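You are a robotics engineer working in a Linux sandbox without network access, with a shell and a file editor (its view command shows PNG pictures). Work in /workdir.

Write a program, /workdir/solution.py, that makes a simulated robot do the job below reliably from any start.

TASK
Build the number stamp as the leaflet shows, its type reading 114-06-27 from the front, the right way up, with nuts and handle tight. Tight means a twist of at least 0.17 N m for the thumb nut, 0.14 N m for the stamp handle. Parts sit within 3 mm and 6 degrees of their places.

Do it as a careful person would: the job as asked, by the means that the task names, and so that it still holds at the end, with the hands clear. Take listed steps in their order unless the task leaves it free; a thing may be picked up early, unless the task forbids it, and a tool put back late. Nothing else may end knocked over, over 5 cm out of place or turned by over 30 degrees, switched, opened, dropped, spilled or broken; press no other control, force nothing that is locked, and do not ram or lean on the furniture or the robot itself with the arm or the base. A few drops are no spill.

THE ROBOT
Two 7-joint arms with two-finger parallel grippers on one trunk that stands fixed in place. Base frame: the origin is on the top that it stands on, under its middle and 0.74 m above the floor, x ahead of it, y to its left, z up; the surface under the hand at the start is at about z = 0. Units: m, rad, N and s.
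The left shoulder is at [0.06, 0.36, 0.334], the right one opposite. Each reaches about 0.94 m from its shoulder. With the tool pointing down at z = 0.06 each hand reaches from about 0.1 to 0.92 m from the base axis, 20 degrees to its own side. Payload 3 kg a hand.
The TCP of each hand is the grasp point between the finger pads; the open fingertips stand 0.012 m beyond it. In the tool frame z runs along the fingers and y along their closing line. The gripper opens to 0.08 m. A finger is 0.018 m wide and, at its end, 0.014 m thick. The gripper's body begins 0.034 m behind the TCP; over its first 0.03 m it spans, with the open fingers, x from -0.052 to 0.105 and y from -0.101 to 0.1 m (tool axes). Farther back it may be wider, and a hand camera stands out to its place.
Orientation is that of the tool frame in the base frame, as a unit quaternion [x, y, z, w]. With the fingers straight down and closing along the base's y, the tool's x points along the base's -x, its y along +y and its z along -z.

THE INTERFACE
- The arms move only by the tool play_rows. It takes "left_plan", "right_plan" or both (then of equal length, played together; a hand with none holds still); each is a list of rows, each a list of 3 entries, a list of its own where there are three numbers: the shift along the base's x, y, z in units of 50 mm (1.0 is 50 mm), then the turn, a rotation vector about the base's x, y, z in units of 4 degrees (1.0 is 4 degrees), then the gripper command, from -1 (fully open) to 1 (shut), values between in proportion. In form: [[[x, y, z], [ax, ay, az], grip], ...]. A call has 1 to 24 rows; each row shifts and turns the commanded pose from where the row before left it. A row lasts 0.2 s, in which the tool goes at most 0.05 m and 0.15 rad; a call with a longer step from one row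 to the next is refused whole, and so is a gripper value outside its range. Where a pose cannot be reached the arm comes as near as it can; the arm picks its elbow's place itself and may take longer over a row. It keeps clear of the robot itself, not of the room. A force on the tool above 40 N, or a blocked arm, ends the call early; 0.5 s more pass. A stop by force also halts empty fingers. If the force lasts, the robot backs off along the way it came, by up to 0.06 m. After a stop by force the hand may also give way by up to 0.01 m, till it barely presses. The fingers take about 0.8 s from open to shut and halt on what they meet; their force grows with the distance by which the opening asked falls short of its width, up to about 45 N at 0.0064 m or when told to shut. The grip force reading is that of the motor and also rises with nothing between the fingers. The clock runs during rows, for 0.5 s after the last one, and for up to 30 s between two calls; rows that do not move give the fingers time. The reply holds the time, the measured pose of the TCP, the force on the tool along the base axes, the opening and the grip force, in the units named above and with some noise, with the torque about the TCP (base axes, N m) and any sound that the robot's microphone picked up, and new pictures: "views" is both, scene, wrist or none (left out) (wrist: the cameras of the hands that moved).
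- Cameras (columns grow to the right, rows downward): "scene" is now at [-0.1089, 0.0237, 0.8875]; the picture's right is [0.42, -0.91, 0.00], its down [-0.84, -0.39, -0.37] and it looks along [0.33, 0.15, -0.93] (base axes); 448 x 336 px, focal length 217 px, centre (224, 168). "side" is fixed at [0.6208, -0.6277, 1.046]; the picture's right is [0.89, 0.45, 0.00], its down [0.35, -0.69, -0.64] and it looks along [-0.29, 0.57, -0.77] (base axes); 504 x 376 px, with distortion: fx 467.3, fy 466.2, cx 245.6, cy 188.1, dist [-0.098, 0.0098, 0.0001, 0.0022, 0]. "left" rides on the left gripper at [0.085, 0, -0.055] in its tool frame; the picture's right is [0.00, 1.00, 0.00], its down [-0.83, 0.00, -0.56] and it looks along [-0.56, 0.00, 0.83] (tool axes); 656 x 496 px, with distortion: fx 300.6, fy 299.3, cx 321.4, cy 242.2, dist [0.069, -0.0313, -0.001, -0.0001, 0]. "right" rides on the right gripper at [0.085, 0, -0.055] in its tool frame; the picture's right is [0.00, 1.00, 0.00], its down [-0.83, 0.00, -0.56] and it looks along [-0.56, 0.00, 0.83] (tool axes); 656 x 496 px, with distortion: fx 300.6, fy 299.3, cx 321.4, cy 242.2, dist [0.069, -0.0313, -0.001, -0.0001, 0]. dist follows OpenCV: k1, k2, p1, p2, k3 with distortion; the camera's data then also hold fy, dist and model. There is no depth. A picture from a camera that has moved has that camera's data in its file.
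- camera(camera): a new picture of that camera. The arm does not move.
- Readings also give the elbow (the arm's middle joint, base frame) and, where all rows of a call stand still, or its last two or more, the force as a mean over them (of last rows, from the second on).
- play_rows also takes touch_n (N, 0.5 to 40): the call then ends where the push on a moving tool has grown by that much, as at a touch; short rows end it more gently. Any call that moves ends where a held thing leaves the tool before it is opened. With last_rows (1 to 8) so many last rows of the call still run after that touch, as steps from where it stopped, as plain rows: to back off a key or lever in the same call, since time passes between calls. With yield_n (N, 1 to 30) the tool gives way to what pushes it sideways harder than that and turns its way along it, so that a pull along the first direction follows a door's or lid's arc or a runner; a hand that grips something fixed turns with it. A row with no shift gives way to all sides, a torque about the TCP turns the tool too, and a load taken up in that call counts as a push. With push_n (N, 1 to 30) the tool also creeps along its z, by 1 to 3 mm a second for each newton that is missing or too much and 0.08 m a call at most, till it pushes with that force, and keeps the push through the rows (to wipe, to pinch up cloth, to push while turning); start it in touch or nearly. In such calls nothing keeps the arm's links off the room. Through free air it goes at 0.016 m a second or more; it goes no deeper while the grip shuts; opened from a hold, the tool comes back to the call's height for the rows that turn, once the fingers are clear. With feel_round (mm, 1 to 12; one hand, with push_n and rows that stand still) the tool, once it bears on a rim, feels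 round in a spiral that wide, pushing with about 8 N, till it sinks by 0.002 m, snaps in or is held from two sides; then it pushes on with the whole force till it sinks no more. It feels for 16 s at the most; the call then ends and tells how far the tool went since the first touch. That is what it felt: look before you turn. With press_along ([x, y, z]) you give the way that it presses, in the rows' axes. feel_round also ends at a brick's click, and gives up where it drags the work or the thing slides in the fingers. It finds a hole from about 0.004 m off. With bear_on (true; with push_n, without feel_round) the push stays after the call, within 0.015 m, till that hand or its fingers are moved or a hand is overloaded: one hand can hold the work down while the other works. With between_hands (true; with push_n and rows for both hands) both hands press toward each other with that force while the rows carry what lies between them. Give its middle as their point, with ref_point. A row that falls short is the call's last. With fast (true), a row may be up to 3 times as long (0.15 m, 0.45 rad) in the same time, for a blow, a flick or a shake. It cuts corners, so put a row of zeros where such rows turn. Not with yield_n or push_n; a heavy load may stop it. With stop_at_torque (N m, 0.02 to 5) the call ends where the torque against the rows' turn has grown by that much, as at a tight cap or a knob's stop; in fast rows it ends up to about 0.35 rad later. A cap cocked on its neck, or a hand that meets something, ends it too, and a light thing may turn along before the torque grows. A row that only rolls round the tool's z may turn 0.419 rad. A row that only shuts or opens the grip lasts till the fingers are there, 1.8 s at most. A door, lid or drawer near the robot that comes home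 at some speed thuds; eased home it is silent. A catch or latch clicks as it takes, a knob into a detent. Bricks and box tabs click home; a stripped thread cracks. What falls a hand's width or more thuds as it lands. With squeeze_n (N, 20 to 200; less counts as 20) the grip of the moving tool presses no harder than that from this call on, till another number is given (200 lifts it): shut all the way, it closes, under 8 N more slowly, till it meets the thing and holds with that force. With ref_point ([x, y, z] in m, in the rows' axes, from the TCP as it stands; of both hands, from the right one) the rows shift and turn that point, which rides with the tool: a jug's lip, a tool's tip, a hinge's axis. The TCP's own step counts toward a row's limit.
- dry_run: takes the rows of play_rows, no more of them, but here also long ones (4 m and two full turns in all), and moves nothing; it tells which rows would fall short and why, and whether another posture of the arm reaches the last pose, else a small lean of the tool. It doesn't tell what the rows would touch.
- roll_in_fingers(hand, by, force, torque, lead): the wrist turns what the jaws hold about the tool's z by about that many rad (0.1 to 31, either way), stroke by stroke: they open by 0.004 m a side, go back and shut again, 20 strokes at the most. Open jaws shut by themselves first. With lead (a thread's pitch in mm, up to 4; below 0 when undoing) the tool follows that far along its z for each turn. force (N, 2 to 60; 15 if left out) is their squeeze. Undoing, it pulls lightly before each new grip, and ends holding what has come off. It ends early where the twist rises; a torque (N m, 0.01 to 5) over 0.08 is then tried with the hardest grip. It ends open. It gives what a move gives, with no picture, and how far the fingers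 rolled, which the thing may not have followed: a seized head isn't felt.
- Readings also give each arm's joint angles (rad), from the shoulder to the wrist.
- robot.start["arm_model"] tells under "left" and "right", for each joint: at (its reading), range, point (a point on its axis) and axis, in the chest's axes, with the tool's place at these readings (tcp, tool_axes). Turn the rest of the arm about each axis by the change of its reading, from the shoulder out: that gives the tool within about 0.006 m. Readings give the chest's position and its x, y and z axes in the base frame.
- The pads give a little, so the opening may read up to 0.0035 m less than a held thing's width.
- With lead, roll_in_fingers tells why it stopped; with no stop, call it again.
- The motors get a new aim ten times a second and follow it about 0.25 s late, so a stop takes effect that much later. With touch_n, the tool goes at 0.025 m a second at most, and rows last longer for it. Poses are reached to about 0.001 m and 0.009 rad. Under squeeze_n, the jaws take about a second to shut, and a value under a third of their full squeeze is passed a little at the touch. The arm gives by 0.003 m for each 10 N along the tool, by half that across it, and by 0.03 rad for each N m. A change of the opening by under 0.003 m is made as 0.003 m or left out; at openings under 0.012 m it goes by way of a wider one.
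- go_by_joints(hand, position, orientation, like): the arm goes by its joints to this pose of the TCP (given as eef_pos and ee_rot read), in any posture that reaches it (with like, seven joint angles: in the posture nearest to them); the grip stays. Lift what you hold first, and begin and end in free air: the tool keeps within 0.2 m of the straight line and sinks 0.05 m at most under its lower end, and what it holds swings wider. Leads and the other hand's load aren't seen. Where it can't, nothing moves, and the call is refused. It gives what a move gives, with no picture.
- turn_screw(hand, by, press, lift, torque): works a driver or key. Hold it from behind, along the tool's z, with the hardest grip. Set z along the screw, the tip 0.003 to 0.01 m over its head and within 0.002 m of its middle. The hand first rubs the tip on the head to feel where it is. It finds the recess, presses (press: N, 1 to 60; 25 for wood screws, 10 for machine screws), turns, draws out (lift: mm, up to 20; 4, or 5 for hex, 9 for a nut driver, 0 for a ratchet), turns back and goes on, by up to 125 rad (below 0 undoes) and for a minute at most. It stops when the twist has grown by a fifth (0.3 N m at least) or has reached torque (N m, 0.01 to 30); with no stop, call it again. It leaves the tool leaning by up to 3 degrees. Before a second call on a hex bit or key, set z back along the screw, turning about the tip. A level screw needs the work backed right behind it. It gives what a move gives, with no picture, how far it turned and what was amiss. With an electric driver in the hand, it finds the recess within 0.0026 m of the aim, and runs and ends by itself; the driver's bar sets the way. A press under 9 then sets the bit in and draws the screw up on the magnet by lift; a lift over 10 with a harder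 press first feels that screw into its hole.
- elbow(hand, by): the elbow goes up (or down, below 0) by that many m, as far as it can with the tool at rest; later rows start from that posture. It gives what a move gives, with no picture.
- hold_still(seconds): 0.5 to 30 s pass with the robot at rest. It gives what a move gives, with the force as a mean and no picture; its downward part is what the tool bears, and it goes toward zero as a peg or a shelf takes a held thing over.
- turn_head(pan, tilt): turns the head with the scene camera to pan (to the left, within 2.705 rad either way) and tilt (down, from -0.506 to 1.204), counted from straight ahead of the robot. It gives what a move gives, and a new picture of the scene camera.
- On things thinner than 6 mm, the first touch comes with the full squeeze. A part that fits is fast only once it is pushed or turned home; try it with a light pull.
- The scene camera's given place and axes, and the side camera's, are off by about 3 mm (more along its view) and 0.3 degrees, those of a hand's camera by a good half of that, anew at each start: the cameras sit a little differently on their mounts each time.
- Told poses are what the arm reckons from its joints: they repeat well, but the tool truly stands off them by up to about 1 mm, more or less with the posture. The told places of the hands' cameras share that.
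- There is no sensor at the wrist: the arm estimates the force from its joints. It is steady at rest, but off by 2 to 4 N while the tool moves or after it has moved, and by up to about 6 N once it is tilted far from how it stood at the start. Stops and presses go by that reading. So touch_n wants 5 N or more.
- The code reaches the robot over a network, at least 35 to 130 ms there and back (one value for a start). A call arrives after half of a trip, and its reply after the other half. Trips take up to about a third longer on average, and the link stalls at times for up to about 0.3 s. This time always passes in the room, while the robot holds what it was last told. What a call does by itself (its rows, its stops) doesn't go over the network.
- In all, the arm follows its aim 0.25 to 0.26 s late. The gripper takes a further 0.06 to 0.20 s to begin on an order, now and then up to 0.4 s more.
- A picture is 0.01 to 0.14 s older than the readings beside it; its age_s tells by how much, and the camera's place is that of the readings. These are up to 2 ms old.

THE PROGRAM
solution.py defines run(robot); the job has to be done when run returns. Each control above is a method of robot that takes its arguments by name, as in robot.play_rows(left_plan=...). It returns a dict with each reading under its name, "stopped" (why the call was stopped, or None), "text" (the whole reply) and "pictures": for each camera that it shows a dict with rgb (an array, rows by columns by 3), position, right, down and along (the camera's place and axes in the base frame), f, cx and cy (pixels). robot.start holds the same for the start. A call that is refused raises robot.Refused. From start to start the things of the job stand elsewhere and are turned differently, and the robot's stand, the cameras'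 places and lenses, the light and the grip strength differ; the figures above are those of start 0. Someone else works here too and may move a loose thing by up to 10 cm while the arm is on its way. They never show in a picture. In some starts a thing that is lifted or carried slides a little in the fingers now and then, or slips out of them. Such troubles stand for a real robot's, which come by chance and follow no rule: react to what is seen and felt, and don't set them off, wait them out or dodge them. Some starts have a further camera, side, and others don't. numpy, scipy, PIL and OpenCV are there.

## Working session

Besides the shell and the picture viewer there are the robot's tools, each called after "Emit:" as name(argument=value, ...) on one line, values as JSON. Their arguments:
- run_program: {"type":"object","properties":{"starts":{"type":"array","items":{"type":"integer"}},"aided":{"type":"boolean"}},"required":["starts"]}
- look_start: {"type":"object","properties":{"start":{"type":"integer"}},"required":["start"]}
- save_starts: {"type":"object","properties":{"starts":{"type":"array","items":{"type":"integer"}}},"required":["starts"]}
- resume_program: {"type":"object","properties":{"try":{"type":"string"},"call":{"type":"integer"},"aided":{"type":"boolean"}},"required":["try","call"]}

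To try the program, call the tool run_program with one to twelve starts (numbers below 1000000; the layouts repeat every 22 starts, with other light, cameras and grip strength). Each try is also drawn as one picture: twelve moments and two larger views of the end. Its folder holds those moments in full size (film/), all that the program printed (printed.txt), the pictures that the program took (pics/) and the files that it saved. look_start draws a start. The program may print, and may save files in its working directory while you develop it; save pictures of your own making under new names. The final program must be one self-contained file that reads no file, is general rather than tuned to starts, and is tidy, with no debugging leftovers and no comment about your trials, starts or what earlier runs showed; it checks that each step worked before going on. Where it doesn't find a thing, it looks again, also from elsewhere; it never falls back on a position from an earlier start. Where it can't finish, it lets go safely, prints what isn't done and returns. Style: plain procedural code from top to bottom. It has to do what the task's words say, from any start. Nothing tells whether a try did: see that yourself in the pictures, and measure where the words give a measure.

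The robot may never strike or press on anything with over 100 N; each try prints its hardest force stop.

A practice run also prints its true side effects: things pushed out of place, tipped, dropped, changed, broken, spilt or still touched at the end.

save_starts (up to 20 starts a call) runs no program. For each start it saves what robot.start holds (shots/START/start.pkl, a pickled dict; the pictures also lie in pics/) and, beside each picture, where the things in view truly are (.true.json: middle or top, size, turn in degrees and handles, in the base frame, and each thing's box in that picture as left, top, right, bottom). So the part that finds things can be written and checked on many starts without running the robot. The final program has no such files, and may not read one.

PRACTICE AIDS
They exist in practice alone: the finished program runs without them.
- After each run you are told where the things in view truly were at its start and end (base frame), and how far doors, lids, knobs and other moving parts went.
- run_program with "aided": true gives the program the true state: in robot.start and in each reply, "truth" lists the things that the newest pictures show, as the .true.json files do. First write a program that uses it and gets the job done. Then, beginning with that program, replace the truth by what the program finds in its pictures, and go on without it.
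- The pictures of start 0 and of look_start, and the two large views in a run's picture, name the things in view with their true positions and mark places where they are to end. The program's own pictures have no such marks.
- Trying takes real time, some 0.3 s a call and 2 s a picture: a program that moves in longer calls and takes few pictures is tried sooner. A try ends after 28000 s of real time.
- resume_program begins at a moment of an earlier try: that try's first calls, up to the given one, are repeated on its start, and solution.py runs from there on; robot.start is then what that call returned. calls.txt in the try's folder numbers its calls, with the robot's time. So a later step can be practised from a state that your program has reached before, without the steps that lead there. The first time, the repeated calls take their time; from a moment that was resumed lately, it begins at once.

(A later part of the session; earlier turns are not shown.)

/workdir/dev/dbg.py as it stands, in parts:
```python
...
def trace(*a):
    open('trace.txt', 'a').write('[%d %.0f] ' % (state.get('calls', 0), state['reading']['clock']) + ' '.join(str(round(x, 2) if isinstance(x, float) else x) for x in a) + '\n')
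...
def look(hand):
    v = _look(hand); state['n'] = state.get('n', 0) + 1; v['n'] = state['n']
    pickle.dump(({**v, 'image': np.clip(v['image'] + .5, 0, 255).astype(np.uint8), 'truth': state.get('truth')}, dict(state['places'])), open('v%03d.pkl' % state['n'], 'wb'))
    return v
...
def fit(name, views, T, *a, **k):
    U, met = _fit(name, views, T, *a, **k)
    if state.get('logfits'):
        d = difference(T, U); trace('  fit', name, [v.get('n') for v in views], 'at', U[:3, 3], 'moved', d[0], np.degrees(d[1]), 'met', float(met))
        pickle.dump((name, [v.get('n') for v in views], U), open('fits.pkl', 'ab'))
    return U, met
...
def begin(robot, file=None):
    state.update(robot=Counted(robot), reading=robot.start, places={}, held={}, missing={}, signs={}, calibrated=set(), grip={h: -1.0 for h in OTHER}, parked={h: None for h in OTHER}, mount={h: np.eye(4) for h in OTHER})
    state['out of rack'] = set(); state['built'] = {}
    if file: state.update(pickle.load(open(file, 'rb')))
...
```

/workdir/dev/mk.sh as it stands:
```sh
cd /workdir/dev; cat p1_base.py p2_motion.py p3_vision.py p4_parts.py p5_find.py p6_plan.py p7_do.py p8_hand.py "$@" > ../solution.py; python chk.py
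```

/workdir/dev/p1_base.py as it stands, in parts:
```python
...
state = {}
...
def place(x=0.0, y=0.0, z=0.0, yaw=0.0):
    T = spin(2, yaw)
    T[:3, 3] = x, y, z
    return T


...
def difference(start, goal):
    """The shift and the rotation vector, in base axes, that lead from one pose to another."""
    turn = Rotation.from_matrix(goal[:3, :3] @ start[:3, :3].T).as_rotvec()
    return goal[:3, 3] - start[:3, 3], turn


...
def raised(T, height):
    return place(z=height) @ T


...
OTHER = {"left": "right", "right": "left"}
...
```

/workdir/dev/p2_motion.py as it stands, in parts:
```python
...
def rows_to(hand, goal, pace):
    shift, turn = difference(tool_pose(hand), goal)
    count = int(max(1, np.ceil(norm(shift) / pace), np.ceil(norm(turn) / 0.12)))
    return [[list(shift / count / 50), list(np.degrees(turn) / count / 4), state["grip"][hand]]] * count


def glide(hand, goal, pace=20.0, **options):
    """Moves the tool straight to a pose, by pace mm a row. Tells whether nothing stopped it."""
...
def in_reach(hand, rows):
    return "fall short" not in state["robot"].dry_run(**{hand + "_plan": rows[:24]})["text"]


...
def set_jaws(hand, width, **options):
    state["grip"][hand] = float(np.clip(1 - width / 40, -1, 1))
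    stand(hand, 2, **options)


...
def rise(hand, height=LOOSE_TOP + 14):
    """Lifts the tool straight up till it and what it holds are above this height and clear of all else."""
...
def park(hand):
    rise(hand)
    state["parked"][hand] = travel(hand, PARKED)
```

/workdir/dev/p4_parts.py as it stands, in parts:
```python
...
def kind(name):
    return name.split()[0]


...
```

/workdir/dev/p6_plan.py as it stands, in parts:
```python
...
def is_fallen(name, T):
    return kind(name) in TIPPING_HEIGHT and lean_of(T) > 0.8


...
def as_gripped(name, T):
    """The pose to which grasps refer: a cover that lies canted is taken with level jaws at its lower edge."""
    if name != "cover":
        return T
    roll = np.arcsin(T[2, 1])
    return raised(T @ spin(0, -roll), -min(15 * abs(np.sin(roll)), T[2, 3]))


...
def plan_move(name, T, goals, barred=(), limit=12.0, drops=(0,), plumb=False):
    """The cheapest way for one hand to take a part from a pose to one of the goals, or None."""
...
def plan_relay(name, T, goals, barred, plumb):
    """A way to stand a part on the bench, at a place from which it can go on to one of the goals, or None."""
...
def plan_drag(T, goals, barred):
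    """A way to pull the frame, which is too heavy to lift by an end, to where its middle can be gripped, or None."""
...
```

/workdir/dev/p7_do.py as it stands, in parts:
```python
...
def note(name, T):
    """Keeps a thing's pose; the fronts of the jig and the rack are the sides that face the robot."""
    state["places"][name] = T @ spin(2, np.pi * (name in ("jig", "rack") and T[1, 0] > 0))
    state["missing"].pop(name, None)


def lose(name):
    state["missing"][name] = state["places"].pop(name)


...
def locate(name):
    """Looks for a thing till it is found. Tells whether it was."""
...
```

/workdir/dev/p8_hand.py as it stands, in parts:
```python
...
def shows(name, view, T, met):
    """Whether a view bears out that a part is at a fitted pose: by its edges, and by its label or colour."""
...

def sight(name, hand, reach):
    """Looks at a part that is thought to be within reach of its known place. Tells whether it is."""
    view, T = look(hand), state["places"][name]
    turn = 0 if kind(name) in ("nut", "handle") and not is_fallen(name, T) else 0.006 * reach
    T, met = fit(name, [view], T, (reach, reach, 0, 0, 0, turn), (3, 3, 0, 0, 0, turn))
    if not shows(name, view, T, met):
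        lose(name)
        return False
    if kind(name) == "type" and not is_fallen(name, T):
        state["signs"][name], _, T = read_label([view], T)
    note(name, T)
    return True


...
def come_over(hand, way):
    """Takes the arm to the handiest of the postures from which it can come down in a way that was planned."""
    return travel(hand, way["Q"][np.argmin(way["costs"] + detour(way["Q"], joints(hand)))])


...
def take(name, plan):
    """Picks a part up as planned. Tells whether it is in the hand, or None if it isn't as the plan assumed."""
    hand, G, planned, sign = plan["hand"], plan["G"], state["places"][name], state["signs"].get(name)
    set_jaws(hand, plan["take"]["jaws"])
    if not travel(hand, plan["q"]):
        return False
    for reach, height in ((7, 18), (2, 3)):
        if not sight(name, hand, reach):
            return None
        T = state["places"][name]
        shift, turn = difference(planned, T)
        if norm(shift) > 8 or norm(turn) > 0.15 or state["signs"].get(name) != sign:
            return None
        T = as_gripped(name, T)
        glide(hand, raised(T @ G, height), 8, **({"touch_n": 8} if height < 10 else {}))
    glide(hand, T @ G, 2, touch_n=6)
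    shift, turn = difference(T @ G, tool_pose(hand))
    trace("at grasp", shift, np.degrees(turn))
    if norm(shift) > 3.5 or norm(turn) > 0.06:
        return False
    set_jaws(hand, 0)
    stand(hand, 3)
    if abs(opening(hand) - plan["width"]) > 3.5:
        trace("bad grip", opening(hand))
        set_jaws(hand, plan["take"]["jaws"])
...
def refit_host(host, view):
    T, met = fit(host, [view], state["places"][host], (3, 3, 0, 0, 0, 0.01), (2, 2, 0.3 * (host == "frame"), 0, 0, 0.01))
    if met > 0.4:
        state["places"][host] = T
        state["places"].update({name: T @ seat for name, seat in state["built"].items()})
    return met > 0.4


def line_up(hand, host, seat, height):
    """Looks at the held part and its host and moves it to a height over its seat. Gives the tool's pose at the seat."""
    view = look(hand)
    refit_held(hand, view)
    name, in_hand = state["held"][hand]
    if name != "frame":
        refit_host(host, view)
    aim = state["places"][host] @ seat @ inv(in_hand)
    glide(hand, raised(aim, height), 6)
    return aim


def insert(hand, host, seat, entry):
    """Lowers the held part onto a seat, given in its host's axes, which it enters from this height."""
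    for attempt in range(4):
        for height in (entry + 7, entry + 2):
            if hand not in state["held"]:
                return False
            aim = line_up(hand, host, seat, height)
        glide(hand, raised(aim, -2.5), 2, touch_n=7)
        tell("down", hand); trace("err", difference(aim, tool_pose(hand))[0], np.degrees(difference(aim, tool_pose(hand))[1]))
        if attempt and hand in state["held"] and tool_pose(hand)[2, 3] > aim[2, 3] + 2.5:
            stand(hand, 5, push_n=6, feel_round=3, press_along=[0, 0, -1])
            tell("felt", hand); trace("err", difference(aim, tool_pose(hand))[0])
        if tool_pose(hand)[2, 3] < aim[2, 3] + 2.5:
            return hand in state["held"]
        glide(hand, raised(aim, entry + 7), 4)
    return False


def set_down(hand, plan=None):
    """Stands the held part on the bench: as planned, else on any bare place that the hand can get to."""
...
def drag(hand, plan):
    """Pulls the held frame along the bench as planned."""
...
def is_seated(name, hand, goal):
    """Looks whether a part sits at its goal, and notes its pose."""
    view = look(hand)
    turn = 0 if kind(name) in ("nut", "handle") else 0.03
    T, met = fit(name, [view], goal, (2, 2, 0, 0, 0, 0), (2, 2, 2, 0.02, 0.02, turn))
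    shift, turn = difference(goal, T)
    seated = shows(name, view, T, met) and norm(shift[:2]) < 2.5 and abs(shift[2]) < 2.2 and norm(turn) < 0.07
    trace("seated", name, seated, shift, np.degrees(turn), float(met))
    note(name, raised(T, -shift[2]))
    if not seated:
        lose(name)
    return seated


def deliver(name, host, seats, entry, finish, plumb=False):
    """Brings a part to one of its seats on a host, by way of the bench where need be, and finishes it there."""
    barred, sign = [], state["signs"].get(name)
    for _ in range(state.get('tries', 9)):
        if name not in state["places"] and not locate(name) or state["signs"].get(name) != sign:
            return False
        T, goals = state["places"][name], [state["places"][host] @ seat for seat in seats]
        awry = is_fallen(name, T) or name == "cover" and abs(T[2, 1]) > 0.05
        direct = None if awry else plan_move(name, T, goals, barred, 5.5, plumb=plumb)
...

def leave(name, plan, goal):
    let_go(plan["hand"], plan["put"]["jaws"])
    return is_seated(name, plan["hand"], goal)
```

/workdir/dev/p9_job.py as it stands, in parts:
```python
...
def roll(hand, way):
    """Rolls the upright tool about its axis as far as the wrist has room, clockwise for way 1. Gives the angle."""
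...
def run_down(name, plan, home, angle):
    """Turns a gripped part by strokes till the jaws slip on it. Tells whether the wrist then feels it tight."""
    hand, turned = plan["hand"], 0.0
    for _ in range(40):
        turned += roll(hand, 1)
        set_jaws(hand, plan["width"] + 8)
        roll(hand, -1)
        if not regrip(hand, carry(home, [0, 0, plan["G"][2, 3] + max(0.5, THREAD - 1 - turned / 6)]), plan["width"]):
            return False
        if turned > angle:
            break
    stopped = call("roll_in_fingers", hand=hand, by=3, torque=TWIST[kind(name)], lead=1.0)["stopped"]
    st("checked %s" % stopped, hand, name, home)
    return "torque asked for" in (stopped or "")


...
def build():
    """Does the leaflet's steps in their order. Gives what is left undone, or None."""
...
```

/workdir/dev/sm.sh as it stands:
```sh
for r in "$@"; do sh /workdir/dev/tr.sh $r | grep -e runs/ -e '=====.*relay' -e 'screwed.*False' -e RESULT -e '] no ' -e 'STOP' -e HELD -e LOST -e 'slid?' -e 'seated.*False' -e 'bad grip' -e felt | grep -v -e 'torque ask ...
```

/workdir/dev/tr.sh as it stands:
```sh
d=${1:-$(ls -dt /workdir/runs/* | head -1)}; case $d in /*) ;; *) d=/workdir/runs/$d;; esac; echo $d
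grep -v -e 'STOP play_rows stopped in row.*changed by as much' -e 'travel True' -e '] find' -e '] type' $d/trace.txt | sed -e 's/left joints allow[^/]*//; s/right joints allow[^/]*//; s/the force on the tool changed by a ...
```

View /workdir/start0/pics/000_side.png

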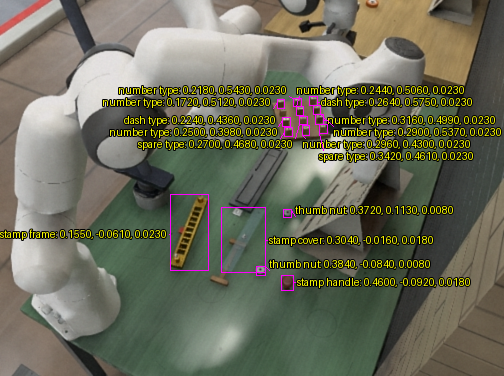

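```bash
cd /workdir/dev && ls ../runs | tail -30; OMP_NUM_THREADS=1 python dl.py; df -h /workdir | tail -1
```

```text
012_start10
013_start10
014_start10
015_start10
016_start10
017_start10
018_start2
019_start2
020_start13
020_start15
020_start2
020_start3
021_start3
022_start3
023_start3
024_start2
024_start3
025_start2
026_start0
026_start5
026_start8
027_start5
028_start23
028_start26
028_start28
028_start29
029_start1
030_start13
030_start19
030_start2
0 type 0 rack moved 93 [232. 342.  34.] 180 3
1 type 1 bench moved 26 [394. 218.   7.] 90 3
2 type 4 rack moved 88 [209. 366.  24.] 21 3
3 type 6 bench moved 38 [342.  80.  18.] 180 3
4 type 7 frame moved 45 [295.  38.  25.] 42 3
5 type 8 rack moved 107 [406. 532.   7.] 90 3
6 type 9 bench moved 67 [ 461. -140.    7.] 90 3
7 type 11 frame moved 177 [394. 144.   7.] 90 3
8 nut 1 bench moved 16 [373. 128.   8.] 180 3
9 nut 2 frame moved 150 [403. 168.   8.] 180 3
10 handle bench moved 115 [348.  43.  13.] 75 3
11 type 0 rack moved 132 [220. 178.  10.] 90 3
12 type 1 bench moved 41 [388. -70.   7.] 90 3
13 type 2 frame moved 39 [ 199. -185.    7.] 90 3
14 type 4 rack moved 26 [337. 139.  25.] 69 3
15 type 6 bench moved 28 [411. -87.  10.] 90 3
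16 type 7 frame moved 52 [ 308. -108.    7.] 90 3
17 type 8 rack moved 56 [412. 239.  10.] 90 3
18 type 9 bench moved 70 [ 311. -150.    7.] 90 3
19 type 11 frame moved 254 [457. -38.  18.] 0 3
20 nut 1 bench moved 116 [ 366. -215.   12.] 90 3
21 nut 2 frame moved 1 [ 257. -119.   40.] 0 3
22 handle bench moved 82 [421. -23.  18.] 180 3
23 type 0 rack moved 38 [213. 331.  23.] 0 7
24 type 2 frame moved 77 [307. -32.  10.] 90 3
25 type 4 rack moved 95 [311. 430.   7.] 90 3
26 type 6 bench moved 87 [368.  -1.  10.] 90 3
27 type 7 frame moved 110 [ 186. -114.    7.] 90 3
28 type 8 rack moved 43 [332. 344.  26.] 78 3
29 type 9 bench moved 37 [417.   2.   7.] 90 3
30 type 11 frame moved 216 [461. -16.   7.] 90 3
31 nut 1 bench moved 29 [372.  27.   8.] 0 3
32 nut 2 frame moved 198 [ 326. -200.   12.] 90 3
33 handle frame moved 72 [172. -19.  13.] 75 3
/dev/vda        252G  5.1G   77G   7% /
```

View /tmp/m.png

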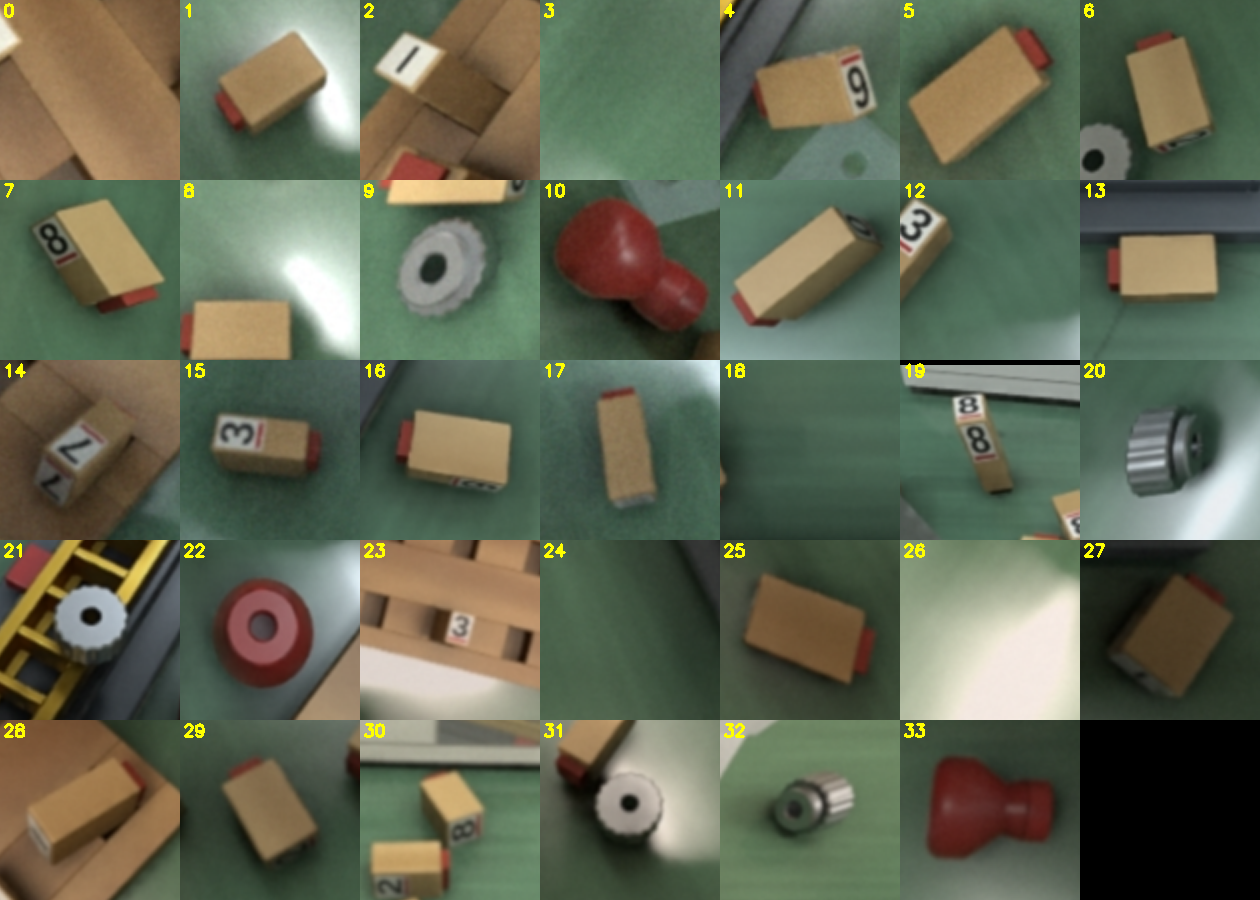

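```bash
cd /workdir/dev && for r in ../runs/*; do if [ -f $r/trace.txt ]; then n=$(grep -c -e LOST -e 'held thing' $r/trace.txt); [ $n -gt 0 ] && { echo $r; grep -e LOST -e 'held thing' $r/trace.txt | cut -c1-200; }; fi; done; grep -l -e 'held thing' -e 'left the' ../runs/*/calls.txt ../runs/*/printed.txt; ls ../runs/030_start2 | grep -v '^v[0-9]'; head -5 ../runs/030_start2/calls.txt
```

```text
../runs/013_start10
[276 384] STOP go_by_joints stopped (left hand): the held thing left the tool; the commanded pose is now the measured one
../runs/017_start10
[54 71] STOP play_rows stopped in row 7 (left hand): the held thing left the tool; the commanded pose is now the measured one
[54 74] LOST frame 0.0 [245.2  -2.2  49.9]
../runs/021_start3
[58 102] STOP go_by_joints stopped (right hand): the held thing left the tool; the commanded pose is now the measured one
[58 104] LOST frame 0.0 [ 368.6 -142.5  224.6]
../runs/030_start19
[55 81] STOP play_rows stopped in row 5 (left hand): the held thing left the tool; the commanded pose is now the measured one
[55 83] LOST frame 0.0 [ 124.7 -177.4   86. ]
../runs/030_start2
[53 75] STOP play_rows stopped in row 5 (left hand): the held thing left the tool; the commanded pose is now the measured one
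[53 76] LOST frame 0.0 [ 141.6 -110.5   80.2]
calls.txt
drops.pkl
film
film.png
pics
printed.txt
solution.py
trace.txt
1 0.8 s play_rows
2 1.6 s play_rows
3 2.4 s play_rows
4 4.4 s play_rows
5 6.5 s go_by_joints
```

```bash
cd /workdir/dev && for r in ../runs/02[5-9]* ../runs/030*; do echo $r $(grep -c ===== $r/trace.txt) $(grep -e CHECKPOINT -e RESULT $r/trace.txt | cut -c1-60 | tr '\n' ' '); done; cat chk.py; W=150 sh sm.sh 028_start23 028_start26 028_start28 028_start29 029_start1 | head -80
```

```text
../runs/025_start2 0
../runs/026_start0 5 [70 102] CHECKPOINT frame [92 124] CHECKPOINT cover [394 362] RESULT nut 1 True [543 577] RESULT nut 2 True [645 723] RESULT handle True
../runs/026_start5 5 [69 96] CHECKPOINT frame [91 124] CHECKPOINT cover [192 270] RESULT nut 1 True [456 513] RESULT nut 2 True [568 672] RESULT handle True
../runs/026_start8 6 [92 147] CHECKPOINT frame [114 173] CHECKPOINT cover [231 330] RESULT nut 1 True [342 481] RESULT nut 2 True [442 619] RESULT handle True
../runs/027_start5 0
../runs/028_start23 16 [39 52] CHECKPOINT survey [67 93] CHECKPOINT frame [300 395] CHECKPOINT type [328 429] CHECKPOINT cover [1273 1170] RESULT the nuts are not both tight, and the hand
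../runs/028_start26 4 [40 53] CHECKPOINT survey [96 196] RESULT the frame is not in the jig, and nothing is
../runs/028_start28 7 [38 51] CHECKPOINT survey [70 94] CHECKPOINT frame [266 403] RESULT the type '6-27', the cover, the nuts and th
../runs/028_start29 9 [41 56] CHECKPOINT survey [67 91] CHECKPOINT frame [217 295] RESULT the type '06-27', the cover, the nuts and t
../runs/029_start1 0
../runs/030_start13 4
../runs/030_start19 6
../runs/030_start2 6
import ast, builtins, sys, symtable
src=open('/workdir/solution.py').read(); top=symtable.symtable(src,'s','exec')
known={s.get_name() for s in top.get_symbols() if s.is_assigned() or s.is_imported() or s.is_namespace()}|set(dir(builtins)); used=set()
def walk(t):
    for s in t.get_symbols():
        if s.is_referenced() and (s.is_global() or t is top):
            used.add(s.get_name())
            if s.get_name() not in known: print('UNDEFINED',s.get_name(),'in',t.get_name())
    for c in t.get_children(): walk(c)
walk(top)
if len(sys.argv)>1: print('unused',known-used-set(dir(builtins)))
/workdir/runs/028_start23
[145 193] STOP play_rows stopped in row 3 (left hand): the arm was blocked (arm near the robot's body); the commanded pose is now the measured one
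[321 422] HELD 85 cover true-believed [1.1 -0.3 1.4] true in tool [-48.3 -0.2 5.2] tilt 0 believed 0.7 met 0.83
[548 584] STOP roll_in_fingers the wrist has no room to roll
[551 588] screwed nut 1 False 6.27 0.76 True
[764 729] STOP roll_in_fingers the wrist has no room to roll
[767 734] screwed nut 1 False 5.81 0.71 True
[970 875] STOP roll_in_fingers the wrist has no room to roll
[973 879] screwed nut 1 False 5.27 0.64 True
[1186 1020] STOP roll_in_fingers the wrist has no room to roll
[1189 1024] screwed nut 1 False 5.74 0.67 True
[1222 1068] no plan nut 1 [1. 0. 0. 251.44 0. 1. 0. 51.67 0. 0. 1. 0.]
[1244 1125] ===== nut 1 None relay left 0.72 [-0.77 -0.64 0. 0. -0.64 0.77 0. 0. -0. 0. -1. 14.5] 39 39 [546.17 469.88 0.]
[1268 1159] ===== nut 1 None relay left 0.66 [-0.77 -0.64 0. 0. -0.64 0.77 0. 0. -0. 0. -1. 14.5] 39 39 [547.5 471.66 0.]
[1273 1170] RESULT the nuts are not both tight, and the handle is not fitted
/workdir/runs/028_start26
[40 53] ===== frame None relay right 6.54 [0.94 -0. 0.34 -25. -0. -1. -0. 0. 0.34 0. -0.94 16.35] 48 48 [85.74 -202.98 0.]
[52 79] ===== frame None relay right 8.22 [0.77 -0. 0.64 0. -0. -1. -0. 0. 0.64 0. -0.77 22.48] 48 48 [85.16 -201.22 0.]
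[53 84] no route right [-0.14 -0.68 1.79 2.81 -2.35 -0.56 1.48] [-2.16 1.67 -1.17 3.01 1.29 1.7 -1.49]
[53 84] ===== frame None relay left 3.67 [1. -0. -0. -100. -0. -1. 0. 0. -0. 0. -1. 19.5] 48 48 [85.16 -201.22 0.]
[66 134] ===== frame None relay right 3.86 [0.98 -0. -0.17 -100. -0. -1. 0. 0. -0.17 0. -0.98 20.88] 48 48 [85.16 -201.22 0.]
[96 196] RESULT the frame is not in the jig, and nothing is built on it
/workdir/runs/028_start28
[199 264] seated type 7 False [-0.37 -2.53 -0.62] [-0.03 0.03 0.05] 0.84
[222 291] no plan type 7 [-0.22 0.98 0. 41.57 -0.98 -0.22 0. 267.47 0. 0. 1. 0.]
[244 346] no plan type 7 [-0.03 1. 0. 28.68 -1. -0.03 0. 270.56 0. 0. 1. 0.]
[266 403] no plan type 7 [-0.1 0.99 0. 40.54 -0.99 -0.1 0. 267.76 0. 0. 1. 0.]
[266 403] RESULT the type '6-27', the cover, the nuts and the handle are not fitted
/workdir/runs/028_start29
[81 106] HELD 26 type 5 true-believed [-1.6 0.5 0.7] true in tool [-2. 0.3 12.3] tilt 1 believed 0.4 met 0.84
[83 108] HELD 27 type 5 true-believed [-2. -0.1 0.6] true in tool [-2.3 -0.3 12.3] tilt 1 believed 0.4 met 0.86
[103 128] HELD 32 type 10 true-believed [-1.8 0.4 0.6] true in tool [-1.1 -0.6 12.2] tilt 1 believed 0.3 met 0.69
[105 130] HELD 33 type 10 true-believed [-2.3 1. 0.4] true in tool [-1.7 0.2 12.] tilt 1 believed 0.3 met 0.77
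[151 187] HELD 44 type 2 true-believed [-1.5 -0. 0.2] true in tool [-0.9 -0.2 12.4] tilt 1 believed 0.3 met 0.92
[153 189] HELD 45 type 2 true-believed [-1.4 -0.1 0.4] true in tool [-0.8 -0.3 12.6] tilt 1 believed 0.3 met 0.86
[158 196] ===== type 0 0 relay right 1.52 [0.94 -0. -0.34 0. -0. -1. 0. 0. -0.34 0. -0.94 32.35] 36 36 [119.1 203.94 5.]
[174 220] ===== type 0 0 relay right 1.52 [0.94 -0. -0.34 0. -0. -1. 0. 0. -0.34 0. -0.94 32.35] 36 36 [118.68 203.73 5.]
[191 248] ===== type 0 0 relay right 1.54 [0.94 -0. -0.34 0. -0. -1. 0. 0. -0.34 0. -0.94 32.35] 36 36 [118.98 203.65 5.]
[208 277] ===== type 0 0 relay right 1.54 [0.94 -0. -0.34 0. -0. -1. 0. 0. -0.34 0. -0.94 32.35] 36 36 [118.65 203.83 5.]
[217 295] RESULT the type '06-27', the cover, the nuts and the handle are not fitted
/workdir/runs/029_start1
```

```bash
cd /workdir/dev && sh tr.sh 028_start26 | cut -c1-220 | tail -32; sh tr.sh 021_start3 | grep -A12 LOST | cut -c1-200; sh tr.sh 028_start23 | grep -A14 'CHECKPOINT cover' | cut -c1-220
```

```text
/workdir/runs/028_start26
[4 4] refused right [0.09 -0.37 0.1 2.43 0.04 1.08 0.17] [0. -0.9 0. 1.9 0. 1.7 -0.3] [479. -273. 345.] [310. -360. 722.] it found no way there; nothing moved
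[6 7] refused left [0.37 -0.2 0.16 2.24 0.03 1.09 0.5] [0. -0.9 0. 1.9 0. 1.7 -0.3] [480. 114. 348.] [310. 360. 722.] it found no way there; nothing moved
[15 17] mount left [-0.74 -0.89 2.07] 0.99402636
[30 32] mount right [-1.17 2.03 1.27] 0.9916765
[40 53] CHECKPOINT survey
[40 53] ===== frame None relay right 6.54 [0.94 -0. 0.34 -25. -0. -1. -0. 0. 0.34 0. -0.94 16.35] 48 48 [85.74 -202.98 0.]
[41 59] refused left [-0.29 -0.4 0.28 3.01 0.82 0.98 0.53] [0. -0.9 0. 1.9 0. 1.7 -0.3] [301. 296. 151.] [310. 360. 722.] it found no way there; nothing moved
[46 69] colour frame 0.51
[48 70] colour frame 0.49
[51 78] at grasp [1.04 -1.43 60.85] [0.06 -0.09 -0.03]
[52 79] ===== frame None relay right 8.22 [0.77 -0. 0.64 0. -0. -1. -0. 0. 0.64 0. -0.77 22.48] 48 48 [85.16 -201.22 0.]
[53 84] no route right [-0.14 -0.68 1.79 2.81 -2.35 -0.56 1.48] [-2.16 1.67 -1.17 3.01 1.29 1.7 -1.49]
[53 84] ===== frame None relay left 3.67 [1. -0. -0. -100. -0. -1. 0. 0. -0. 0. -1. 19.5] 48 48 [85.16 -201.22 0.]
[57 124] refused left [1.25 -0.55 0.31 2.82 0.19 0.68 -1.52] [0.98 0.42 0.65 2.35 -0.53 0.51 -1.7] [80. -17. 268.] [4. -143. 89.] it found no way there; nothing moved
[57 124] refused left [1.25 -0.55 0.31 2.82 0.19 0.68 -1.52] [1.11 -0.07 0.48 2.58 -0.17 0.6 -1.61] [80. -17. 268.] [62. -86. 183.] it found no way there; nothing moved
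[59 126] refused left [0.91 -0.1 0.36 2.69 -0.29 0.87 -1.37] [0.98 0.42 0.65 2.35 -0.53 0.51 -1.7] [196. 43. 150.] [4. -143. 89.] it found no way there; nothing moved
[60 127] refused left [0.93 0.16 0.52 2.52 -0.42 0.7 -1.52] [0.98 0.42 0.65 2.35 -0.53 0.51 -1.7] [122. -61. 114.] [4. -143. 89.] it found no way there; nothing moved
[62 131] refused left [0.39 1. 1.26 2.26 -1.26 0.99 -1.3] [0.4 0.28 1.29 2.38 -0.81 1.23 -1.26] [4. -143. 90.] [97. -67. 180.] it found no way there; nothing moved
[62 131] refused left [0.39 1. 1.26 2.26 -1.26 0.99 -1.3] [0.39 0.64 1.28 2.32 -1.04 1.11 -1.28] [4. -143. 90.] [58. -110. 131.] it found no way there; nothing moved
[64 132] refused left [0.3 0.96 1.43 2.3 -1.26 1.37 -1.17] [0.4 0.28 1.29 2.38 -0.81 1.23 -1.26] [58. -110. 131.] [97. -67. 180.] it found no way there; nothing moved
[64 132] refused left [0.3 0.96 1.43 2.3 -1.26 1.37 -1.17] [0.35 0.62 1.36 2.34 -1.04 1.3 -1.22] [58. -110. 131.] [77. -84. 149.] it found no way there; nothing moved
[66 134] ===== frame None relay right 3.86 [0.98 -0. -0.17 -100. -0. -1. 0. 0. -0.17 0. -0.98 20.88] 48 48 [85.16 -201.22 0.]
[68 168] refused left [-0.12 -0.19 0.62 2.51 -0.59 1.89 -0.18] [0. -0.9 0. 1.9 0. 1.7 -0.3] [336. 358. 315.] [310. 360. 722.] it found no way there; nothing moved
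[73 177] colour frame 0.22
[75 179] colour frame 0.22
[77 181] at grasp [0.1 -0.15 0.62] [-0.17 -0.08 0.31]
[96 196] RESULT the frame is not in the jig, and nothing is built on it
[98 199] refused right [0.02 -0.18 -0.11 2.71 -0.52 0.85 0.31] [0. -0.9 0. 1.9 0. 1.7 -0.3] [414. -436. 177.] [310. -360. 722.] it found no way there; nothing moved
[58 104] LOST frame 0.0 [368.6 -142.5 224.6]
[328 429] CHECKPOINT cover
[328 429] ===== nut 1 None direct right 2.23 [-1. 0. 0. 0. 0. 1. 0. 0. -0. 0. -1. 14.5] 39 39 [365.41 5.95 0.]
[331 433] colour nut 1 0.55
[333 435] colour nut 1 0.48
[335 438] at grasp [-0.1 0.24 0.] [0. 0. 0.]
[346 449] down [243.9 299.3 75.7] F [0. -0.1 -0.4] M [0.01, 0.05, 0.2] open 22.4 grip 21.4 | / stops so far: 1 / stopped in row 4 (right hand): TOUCH
[346 449] err [0.29 -0.56 -0.42] [-0.08 0.01 -0.17]
[346 449] contact [-0.3 -0.9 19.6] lean 0.2 Fz -0.4 Mz 0.2 op 22.4 g 21.4 | [0.245, 0.299, 0.07] -62.0 0 []
[548 584] STOP roll_in_fingers the wrist has no room to roll
[548 586] checked the wrist has no room to roll [0.6 0.1 19.1] lean 0.3 Fz -0.3 Mz -0.02 op 22.4 g 20.4 | [0.245, 0.3, 0.07] -62.0 0 []
[551 588] colour nut 1 0.16
[551 588] screwed nut 1 False 6.27 0.76 True
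[764 729] STOP roll_in_fingers the wrist has no room to roll
[764 732] checked the wrist has no room to roll [-0.4 0.6 18.7] lean 0.1 Fz -0.7 Mz 0.07 op 22.4 g 20.9 | [0.244, 0.301, 0.07] -59.0 0 []
[767 734] colour nut 1 0.15
```

```bash
cd /workdir/dev && python - <<'E'
import re
p='p8_hand.py'; s=open(p).read()
s=s.replace('''def sight(name, hand, reach):
    """Looks at a part that is thought to be within reach of its known place. Tells whether it is."""
    view, T = look(hand), state["places"][name]
    turn = 0 if kind(name) in ("nut", "handle") and not is_fallen(name, T) else 0.006 * reach
    T, met = fit(name, [view], T, (reach, reach, 0, 0, 0, turn), (3, 3, 0, 0, 0, turn))
    if not shows(name, view, T, met):
''','''def shift_to_fit(name, view, T, reach):
    """Fits a part that may have been shifted by up to reach and turned a little, but not lifted or tipped."""
    turn = 0 if kind(name) in ("nut", "handle") and not is_fallen(name, T) else 0.006 * reach
    return fit(name, [view], T, (reach, reach, 0, 0, 0, turn), (3, 3, 0, 0, 0, turn))


def sight(name, hand):
    """Looks at a part that is thought to be at its known place. Tells whether it is."""
    view = look(hand)
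    T, met = shift_to_fit(name, view, state["places"][name], 7)
    if not shows(name, view, T, met):
        trace("not sighted", name, float(met), view["n"])
''')
s=s.replace('''    for reach, height in ((7, 18), (2, 3)):
        if not sight(name, hand, reach):
            return None
        T = state["places"][name]
        shift, turn = difference(planned, T)
        if norm(shift) > 8 or norm(turn) > 0.15 or state["signs"].get(name) != sign:
            return None
        T = as_gripped(name, T)
        glide(hand, raised(T @ G, height), 8, **({"touch_n": 8} if height < 10 else {}))
    glide(hand, T @ G, 2, touch_n=6)
''','''    if not sight(name, hand):
        return False
    T = state["places"][name]
    shift, turn = difference(planned, T)
    if norm(shift) > 8 or norm(turn) > 0.15 or state["signs"].get(name) != sign:
        return None
    if not in_reach(hand, rows_to(hand, as_gripped(name, T) @ G, 8)):
        trace("out of reach")
        return False
    glide(hand, raised(as_gripped(name, T) @ G, 18), 8)
    closer, met = shift_to_fit(name, look(hand), T, 2)
    T = as_gripped(name, closer if met > 0.45 else T)
    if glide(hand, raised(T @ G, 3), 8, touch_n=8):
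        glide(hand, T @ G, 2, touch_n=6)
''')
s=s.replace('''Tells whether it is in the hand, or None if it isn't as the plan assumed."""''','''Tells whether it is in the hand, or None where the plan is not to blame."""''')
s=s.replace('''    glide(hand, raised(aim, height), 6)
    return aim
''','''    return aim if in_reach(hand, rows_to(hand, aim, 6)) and glide(hand, raised(aim, height), 6) else None
''')
s=s.replace('''Gives the tool's pose at the seat."""''','''Gives the tool's pose at the seat, or None."""''')
s=s.replace('''            if hand not in state["held"]:
                return False
            aim = line_up(hand, host, seat, height)
''','''            aim = line_up(hand, host, seat, height) if hand in state["held"] else None
            if aim is None:
                trace("can't line up")
                return False
''')
s=s.replace('''    seated = shows(name, view, T, met) and norm(shift[:2]) < 2.5 and abs(shift[2]) < 2.2 and norm(turn) < 0.07
''','''    seated = shows(name, view, T, met) and np.abs(shift).max() < (4.5 if kind(name) == "type" else 2.4) and norm(turn) < 0.07
''')
a=s.index('def deliver('); b=s.index('def leave(')
s=s[:a]+'''def plan_step(name, goals, barred, plumb):
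    """A part's next move: straight to one of its goals where that is handy, else to a better place on the bench."""
    T = state["places"][name]
    awry = is_fallen(name, T) or name == "cover" and abs(T[2, 1]) > 0.05
    plan = None if awry else plan_move(name, T, goals, barred, 5.5, plumb=plumb)
    if plan:
        return {**plan, "direct": True}
    plans = [plan_relay(name, T, goals, barred, plumb)]
    if name == "frame" and not (plans[0] and plans[0]["cost"] < 4):
        plans.append(plan_drag(T, goals, barred))
    return min(filter(None, plans), key=lambda plan: plan["cost"], default=None)


def deliver(name, host, seats, entry, finish, plumb=False):
    """Brings a part to one of its seats on a host, by way of the bench where need be, and finishes it there."""
    barred, sign = [], state["signs"].get(name)
    for _ in range(state.get('tries', 12)):
        if name not in state["places"] and not locate(name) or state["signs"].get(name) != sign:
            return False
        T, plan = state["places"][name], plan_step(name, [state["places"][host] @ seat for seat in seats], barred, plumb)
        if not plan:
            trace("no plan", name, T[:3].ravel())
            lose(name)
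            barred.clear()
            continue
        hand, seat, direct = plan["hand"], inv(state["places"][host]) @ plan["goal"], "direct" in plan
        trace("=====", name, sign, "direct" if direct else "drag" if "path" in plan else "relay", hand, plan["cost"], plan["G"][:3].ravel(), plan["take"]["jaws"], plan["put"]["jaws"], T[:3, 3])
        if direct and name in ("frame", "cover") and come_over(hand, plan["put"]):
            refit_host(host, look(hand))
        taken = take(name, plan)
        if taken is False:
            barred.append((hand, as_gripped(name, T) @ plan["G"]))
        elif taken and "path" in plan:
            drag(hand, plan)
        elif taken and direct:
            fitted = come_over(hand, plan["put"]) and insert(hand, host, seat, entry)
            if fitted and finish(name, plan, state["places"][host] @ seat):
                if host == "frame":
                    state["built"][name] = seat
                    note(name, state["places"][host] @ seat)
                return True
            if hand in state["held"] or fitted and plumb:
                barred.append((hand, plan["goal"] @ plan["G"]))
        rise(hand)
        if hand in state["held"]:
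            set_down(hand, None if direct else plan)
    return False


'''+s[b:]
open(p,'w').write(s)
E
grep -n "def run_down" -A14 p9_job.py | head -5; cat > x7.py <<'E'

def run(robot):
    begin(robot); state['tries'] = 6
    undone = build(); trace('RESULT', undone); print(undone)
    for hand in OTHER: park(hand)
E
python - <<'E'
p='/workdir/dev/p9_job.py'; s=open(p).read()
s=s.replace('''    for _ in range(40):
        turned += roll(hand, 1)
        set_jaws(hand, plan["width"] + 8)
''','''    for strokes in range(60):
        turned += roll(hand, 1)
        if turned < 0.7 * (strokes - 1):
            trace("no roll room")
            return False
        set_jaws(hand, plan["width"] + 8)
''')
open(p,'w').write(s)
E
sh mk.sh p9_job.py dbg.py x7.py
```

```text
28:def run_down(name, plan, home, angle):
29-    """Turns a gripped part by strokes till the jaws slip on it. Tells whether the wrist then feels it tight."""
30-    hand, turned = plan["hand"], 0.0
31-    for _ in range(40):
32-        turned += roll(hand, 1)
```

Emit:
run_program(starts=[1,4,6,7,9,11], aided=true)

```text
start 1: the program ran to its end; ended at 807 s after 645 calls; force stops 0; side effects: none; picture: runs/031_start1/film.png
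truly, at the start (base frame, m): stamp frame middle [0.099, -0.117, 0.023], turned -94.0 degrees; number type middle [0.259, 0.531, 0.023], turned -57.0 degrees; number type middle [0.331, 0.523, 0.023], turned -57.0 degrees; number type middle [0.262, 0.423, 0.023], turned -57.0 degrees; dash type middle [0.28, 0.6, 0.023], turned -57.0 degrees; number type middle [0.186, 0.539, 0.023], turned -57.0 degrees; number type middle [0.309, 0.454, 0.023], turned -57.0 degrees; dash type middle [0.237, 0.462, 0.023], turned -57.0 degrees; number type middle [0.305, 0.562, 0.023], turned -57.0 degrees; number type middle [0.233, 0.569, 0.023], turned -57.0 degrees; stamp cover middle [0.272, 0.03, 0.008], turned 26.0 degrees; thumb nut middle [0.366, 0.006, 0.008], turned -91.0 degrees; thumb nut middle [0.427, -0.099, 0.008], turned -114.0 degrees; stamp handle middle [0.261, -0.213, 0.018], turned -7.0 degrees; stamp leaflet middle [0.511, 0.151, 0.133], turned -92.0 degrees; spare type middle [0.356, 0.485, 0.023], turned -57.0 degrees
truly, at the end (base frame, m): stamp frame middle [0.238, 0.2, 0.04], turned -90.0 degrees; number type middle [0.245, 0.272, 0.033], turned -90.0 degrees; number type middle [0.245, 0.254, 0.033], turned -90.0 degrees; number type middle [0.244, 0.236, 0.033], turned -90.0 degrees; dash type middle [0.245, 0.164, 0.033], turned -90.0 degrees; number type middle [0.245, 0.2, 0.033], turned -90.0 degrees; number type middle [0.245, 0.182, 0.033], turned -90.0 degrees; dash type middle [0.245, 0.218, 0.033], turned -90.0 degrees; number type middle [0.244, 0.147, 0.033], turned -90.0 degrees; number type middle [0.245, 0.128, 0.033], turned -90.0 degrees; stamp cover middle [0.245, 0.201, 0.059], turned 90.0 degrees; thumb nut middle [0.38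, -0.2, 0.008], turned -109.0 degrees; thumb nut middle [0.427, -0.099, 0.008], turned -114.0 degrees; stamp handle middle [0.261, -0.213, 0.018], turned -7.0 degrees
the nuts are not both tight, and the handle is not fitted

start 4: the program ran to its end; ended at 1024 s after 791 calls; force stops 0; side effects: none; picture: runs/031_start4/film.png
truly, at the start (base frame, m): stamp frame middle [0.082, -0.208, 0.023], turned -35.0 degrees; number type middle [0.254, 0.225, 0.023], turned -64.0 degrees; number type middle [0.325, 0.208, 0.023], turned -64.0 degrees; number type middle [0.244, 0.118, 0.023], turned -64.0 degrees; dash type middle [0.285, 0.291, 0.023], turned -64.0 degrees; number type middle [0.184, 0.242, 0.023], turned -64.0 degrees; number type middle [0.294, 0.142, 0.023], turned -64.0 degrees; dash type middle [0.224, 0.159, 0.023], turned -64.0 degrees; number type middle [0.305, 0.249, 0.023], turned -64.0 degrees; number type middle [0.234, 0.266, 0.023], turned -64.0 degrees; stamp cover middle [0.362, -0.14, 0.008], turned -99.0 degrees; thumb nut middle [0.397, -0.309, 0.008], turned -58.0 degrees; thumb nut middle [0.394, -0.429, 0.008], turned 145.0 degrees; stamp handle middle [0.26, -0.522, 0.018], turned 29.0 degrees; stamp leaflet middle [0.555, 0.017, 0.133], turned -78.0 degrees; spare type middle [0.345, 0.166, 0.023], turned -64.0 degrees
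truly, at the end (base frame, m): stamp frame middle [0.238, -0.1, 0.04], turned -90.0 degrees; number type middle [0.244, -0.028, 0.033], turned -90.0 degrees; number type middle [0.245, -0.046, 0.033], turned -90.0 degrees; number type middle [0.244, -0.064, 0.033], turned -90.0 degrees; dash type middle [0.245, -0.136, 0.033], turned -89.0 degrees; number type middle [0.245, -0.1, 0.033], turned -90.0 degrees; number type middle [0.245, -0.118, 0.033], turned -90.0 degrees; dash type middle [0.245, -0.082, 0.033], turned -90.0 degrees; number type middle [0.245, -0.154, 0.033], turned -89.0 degrees; number type middle [0.245, -0.172, 0.033], turned -89.0 degrees; stamp cover middle [0.245, -0.1, 0.058], turned -90.0 degrees; thumb nut middle [0.246, -0.2, 0.064], turned 53.0 degrees; thumb nut middle [0.245, 0.0, 0.064], turned 80.0 degrees; stamp handle middle [0.245, -0.1, 0.078], turned 16.0 degrees
None

start 6: the program ran to its end; ended at 945 s after 536 calls; force stops 0; side effects: none; picture: runs/031_start6/film.png
truly, at the start (base frame, m): stamp frame middle [0.154, -0.107, 0.023], turned -61.0 degrees; number type middle [0.315, 0.518, 0.023], turned -72.0 degrees; number type middle [0.382, 0.491, 0.023], turned -72.0 degrees; number type middle [0.289, 0.413, 0.023], turned -72.0 degrees; dash type middle [0.354, 0.578, 0.023], turned -72.0 degrees; number type middle [0.248, 0.545, 0.023], turned -72.0 degrees; number type middle [0.343, 0.43, 0.023], turned -72.0 degrees; dash type middle [0.276, 0.457, 0.023], turned -72.0 degrees; number type middle [0.368, 0.535, 0.023], turned -72.0 degrees; number type middle [0.301, 0.561, 0.023], turned -72.0 degrees; stamp cover middle [0.397, 0.098, 0.008], turned 122.0 degrees;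 thumb nut middle [0.377, 0.067, 0.008], turned -98.0 degrees; thumb nut middle [0.362, -0.128, 0.008], turned 99.0 degrees; stamp handle middle [0.43, -0.211, 0.018], turned 140.0 degrees; spare type middle [0.329, 0.474, 0.023], turned -72.0 degrees; spare type middle [0.396, 0.447, 0.023], turned -72.0 degrees
truly, at the end (base frame, m): stamp frame middle [0.239, 0.201, 0.04], turned -90.0 degrees; number type middle [0.246, 0.273, 0.033], turned -90.0 degrees; number type middle [0.246, 0.255, 0.033], turned -90.0 degrees; number type middle [0.246, 0.236, 0.033], turned -90.0 degrees; dash type middle [0.245, 0.165, 0.033], turned -90.0 degrees; number type middle [0.245, 0.201, 0.033], turned -90.0 degrees; number type middle [0.246, 0.182, 0.033], turned -89.0 degrees; dash type middle [0.246, 0.219, 0.033], turned -90.0 degrees; number type middle [0.474, 0.28, 0.007], turned -162.0 degrees; number type middle [0.301, 0.562, 0.023], turned -72.0 degrees; stamp cover middle [0.397, 0.098, 0.008], turned 122.0 degrees; thumb nut middle [0.377, 0.067, 0.008], turned -98.0 degrees; thumb nut middle [0.362, -0.128, 0.008], turned 99.0 degrees; stamp handle middle [0.43, -0.211, 0.018], turned 140.0 degrees
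the type '27', the cover, the nuts and the handle are not fitted

start 7: the program ran to its end; ended at 985 s after 754 calls; force stops 0; side effects: none; picture: runs/031_start7/film.png
truly, at the start (base frame, m): stamp frame middle [0.448, -0.515, 0.023], turned 86.0 degrees; number type middle [0.184, 0.172, 0.023], turned -77.0 degrees; number type middle [0.249, 0.14, 0.023], turned -77.0 degrees; number type middle [0.15, 0.07, 0.023], turned -77.0 degrees; dash type middle [0.228, 0.23, 0.023], turned -77.0 degrees; number type middle [0.119, 0.204, 0.023], turned -77.0 degrees; number type middle [0.205, 0.083, 0.023], turned -77.0 degrees; dash type middle [0.14, 0.115, 0.023], turned -77.0 degrees; number type middle [0.239, 0.185, 0.023], turned -77.0 degrees; number type middle [0.174, 0.217, 0.023], turned -77.0 degrees; stamp cover middle [0.405, -0.154, 0.008], turned -117.0 degrees; thumb nut middle [0.343, -0.216, 0.008], turned -101.0 degrees; thumb nut middle [0.28, -0.251, 0.008], turned -87.0 degrees; stamp handle middle [0.376, -0.351, 0.018], turned -63.0 degrees; stamp leaflet middle [0.6, -0.124, 0.133], turned -88.0 degrees; cover rest middle [0.29, -0.39, 0.006], turned -90.0 degrees
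truly, at the end (base frame, m): stamp frame middle [0.238, -0.1, 0.04], turned -90.0 degrees; number type middle [0.244, -0.028, 0.033], turned -90.0 degrees; number type middle [0.244, -0.046, 0.033], turned -90.0 degrees; number type middle [0.245, -0.064, 0.033], turned -90.0 degrees; dash type middle [0.245, -0.136, 0.033], turned -90.0 degrees; number type middle [0.245, -0.1, 0.033], turned -90.0 degrees; number type middle [0.245, -0.118, 0.033], turned -90.0 degrees; dash type middle [0.245, -0.082, 0.033], turned -90.0 degrees; number type middle [0.245, -0.154, 0.033], turned -90.0 degrees; number type middle [0.246, -0.172, 0.033], turned -90.0 degrees; stamp cover middle [0.245, -0.1, 0.058], turned -90.0 degrees; thumb nut middle [0.244, 0.0, 0.064], turned 10.0 degrees; thumb nut middle [0.246, -0.2, 0.064], turned -166.0 degrees; stamp handle middle [0.245, -0.1, 0.078], turned -151.0 degrees
None

start 9: the program ran to its end; ended at 837 s after 691 calls; force stops 2, the hardest at 44 N; side effects: none; picture: runs/031_start9/film.png
truly, at the start (base frame, m): stamp frame middle [0.214, -0.198, 0.023], turned -85.0 degrees; number type middle [0.359, 0.384, 0.023], turned -93.0 degrees; number type middle [0.413, 0.335, 0.023], turned -93.0 degrees; number type middle [0.298, 0.296, 0.023], turned -93.0 degrees; dash type middle [0.418, 0.427, 0.023], turned -93.0 degrees; number type middle [0.306, 0.433, 0.023], turned -93.0 degrees; number type middle [0.354, 0.293, 0.023], turned -93.0 degrees; dash type middle [0.301, 0.341, 0.023], turned -93.0 degrees; number type middle [0.415, 0.381, 0.023], turned -93.0 degrees; number type middle [0.362, 0.43, 0.023], turned -93.0 degrees; stamp cover middle [0.14, -0.162, 0.008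], turned -85.0 degrees; thumb nut middle [0.38, -0.021, 0.008], turned -94.0 degrees; thumb nut middle [0.374, -0.177, 0.008], turned -102.0 degrees; stamp handle middle [0.408, -0.314, 0.018], turned 101.0 degrees; stamp leaflet middle [0.578, 0.077, 0.133], turned -94.0 degrees; spare type middle [0.303, 0.387, 0.023], turned -93.0 degrees
truly, at the end (base frame, m): stamp frame middle [0.238, 0.1, 0.04], turned -90.0 degrees; number type middle [0.244, 0.172, 0.033], turned -90.0 degrees; number type middle [0.244, 0.154, 0.033], turned -90.0 degrees; number type middle [0.244, 0.136, 0.033], turned -90.0 degrees; dash type middle [0.245, 0.064, 0.033], turned -90.0 degrees; number type middle [0.245, 0.1, 0.033], turned -90.0 degrees; number type middle [0.245, 0.082, 0.033], turned -90.0 degrees; dash type middle [0.245, 0.118, 0.033], turned -90.0 degrees; number type middle [0.245, 0.046, 0.033], turned -90.0 degrees; number type middle [0.246, 0.028, 0.033], turned -90.0 degrees; stamp cover middle [0.244, 0.099, 0.058], turned 90.0 degrees; thumb nut middle [0.245, 0.2, 0.064], turned 103.0 degrees; thumb nut middle [0.246, 0.0, 0.064], turned 13.0 degrees; stamp handle middle [0.244, 0.099, 0.078], turned 92.0 degrees
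None

start 11: the program ran to its end; ended at 440 s after 252 calls; force stops 0; side effects: none; picture: runs/031_start11/film.png
truly, at the start (base frame, m): stamp frame middle [0.184, -0.245, 0.023], turned 96.0 degrees; number type middle [0.263, 0.294, 0.023], turned -74.0 degrees; number type middle [0.329, 0.265, 0.023], turned -74.0 degrees; number type middle [0.235, 0.19, 0.023], turned -74.0 degrees; dash type middle [0.304, 0.353, 0.023], turned -74.0 degrees; number type middle [0.196, 0.322, 0.023], turned -74.0 degrees; number type middle [0.288, 0.205, 0.023], turned -74.0 degrees; dash type middle [0.222, 0.234, 0.023], turned -74.0 degrees; number type middle [0.316, 0.309, 0.023], turned -74.0 degrees; number type middle [0.25, 0.338, 0.023], turned -74.0 degrees; stamp cover middle [0.3, -0.294, 0.02], turned -79.0 degrees; thumb nut middle [0.375, -0.114, 0.008], turned 68.0 degrees; thumb nut middle [0.404, -0.235, 0.008], turned -79.0 degrees; stamp handle middle [0.398, -0.313, 0.018], turned 28.0 degrees; stamp leaflet middle [0.573, -0.047, 0.133], turned -90.0 degrees; spare type middle [0.342, 0.221, 0.023], turned -74.0 degrees
truly, at the end (base frame, m): stamp frame middle [0.238, 0.0, 0.04], turned -90.0 degrees; number type middle [0.245, 0.072, 0.033], turned -90.0 degrees; number type middle [0.245, 0.055, 0.033], turned -90.0 degrees; number type middle [0.245, 0.036, 0.033], turned -90.0 degrees; dash type middle [0.303, 0.353, 0.023], turned -74.0 degrees; number type middle [0.245, 0.001, 0.033], turned -91.0 degrees; number type middle [0.288, 0.205, 0.023], turned -74.0 degrees; dash type middle [0.245, 0.018, 0.033], turned -90.0 degrees; number type middle [0.316, 0.309, 0.023], turned -74.0 degrees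; number type middle [0.25, 0.338, 0.023], turned -74.0 degrees; stamp cover middle [0.3, -0.294, 0.02], turned -79.0 degrees; thumb nut middle [0.375, -0.114, 0.008], turned 68.0 degrees; thumb nut middle [0.404, -0.235, 0.008], turned -79.0 degrees; stamp handle middle [0.398, -0.313, 0.018], turned 28.0 degrees
the type '06-27', the cover, the nuts and the handle are not fitted
```

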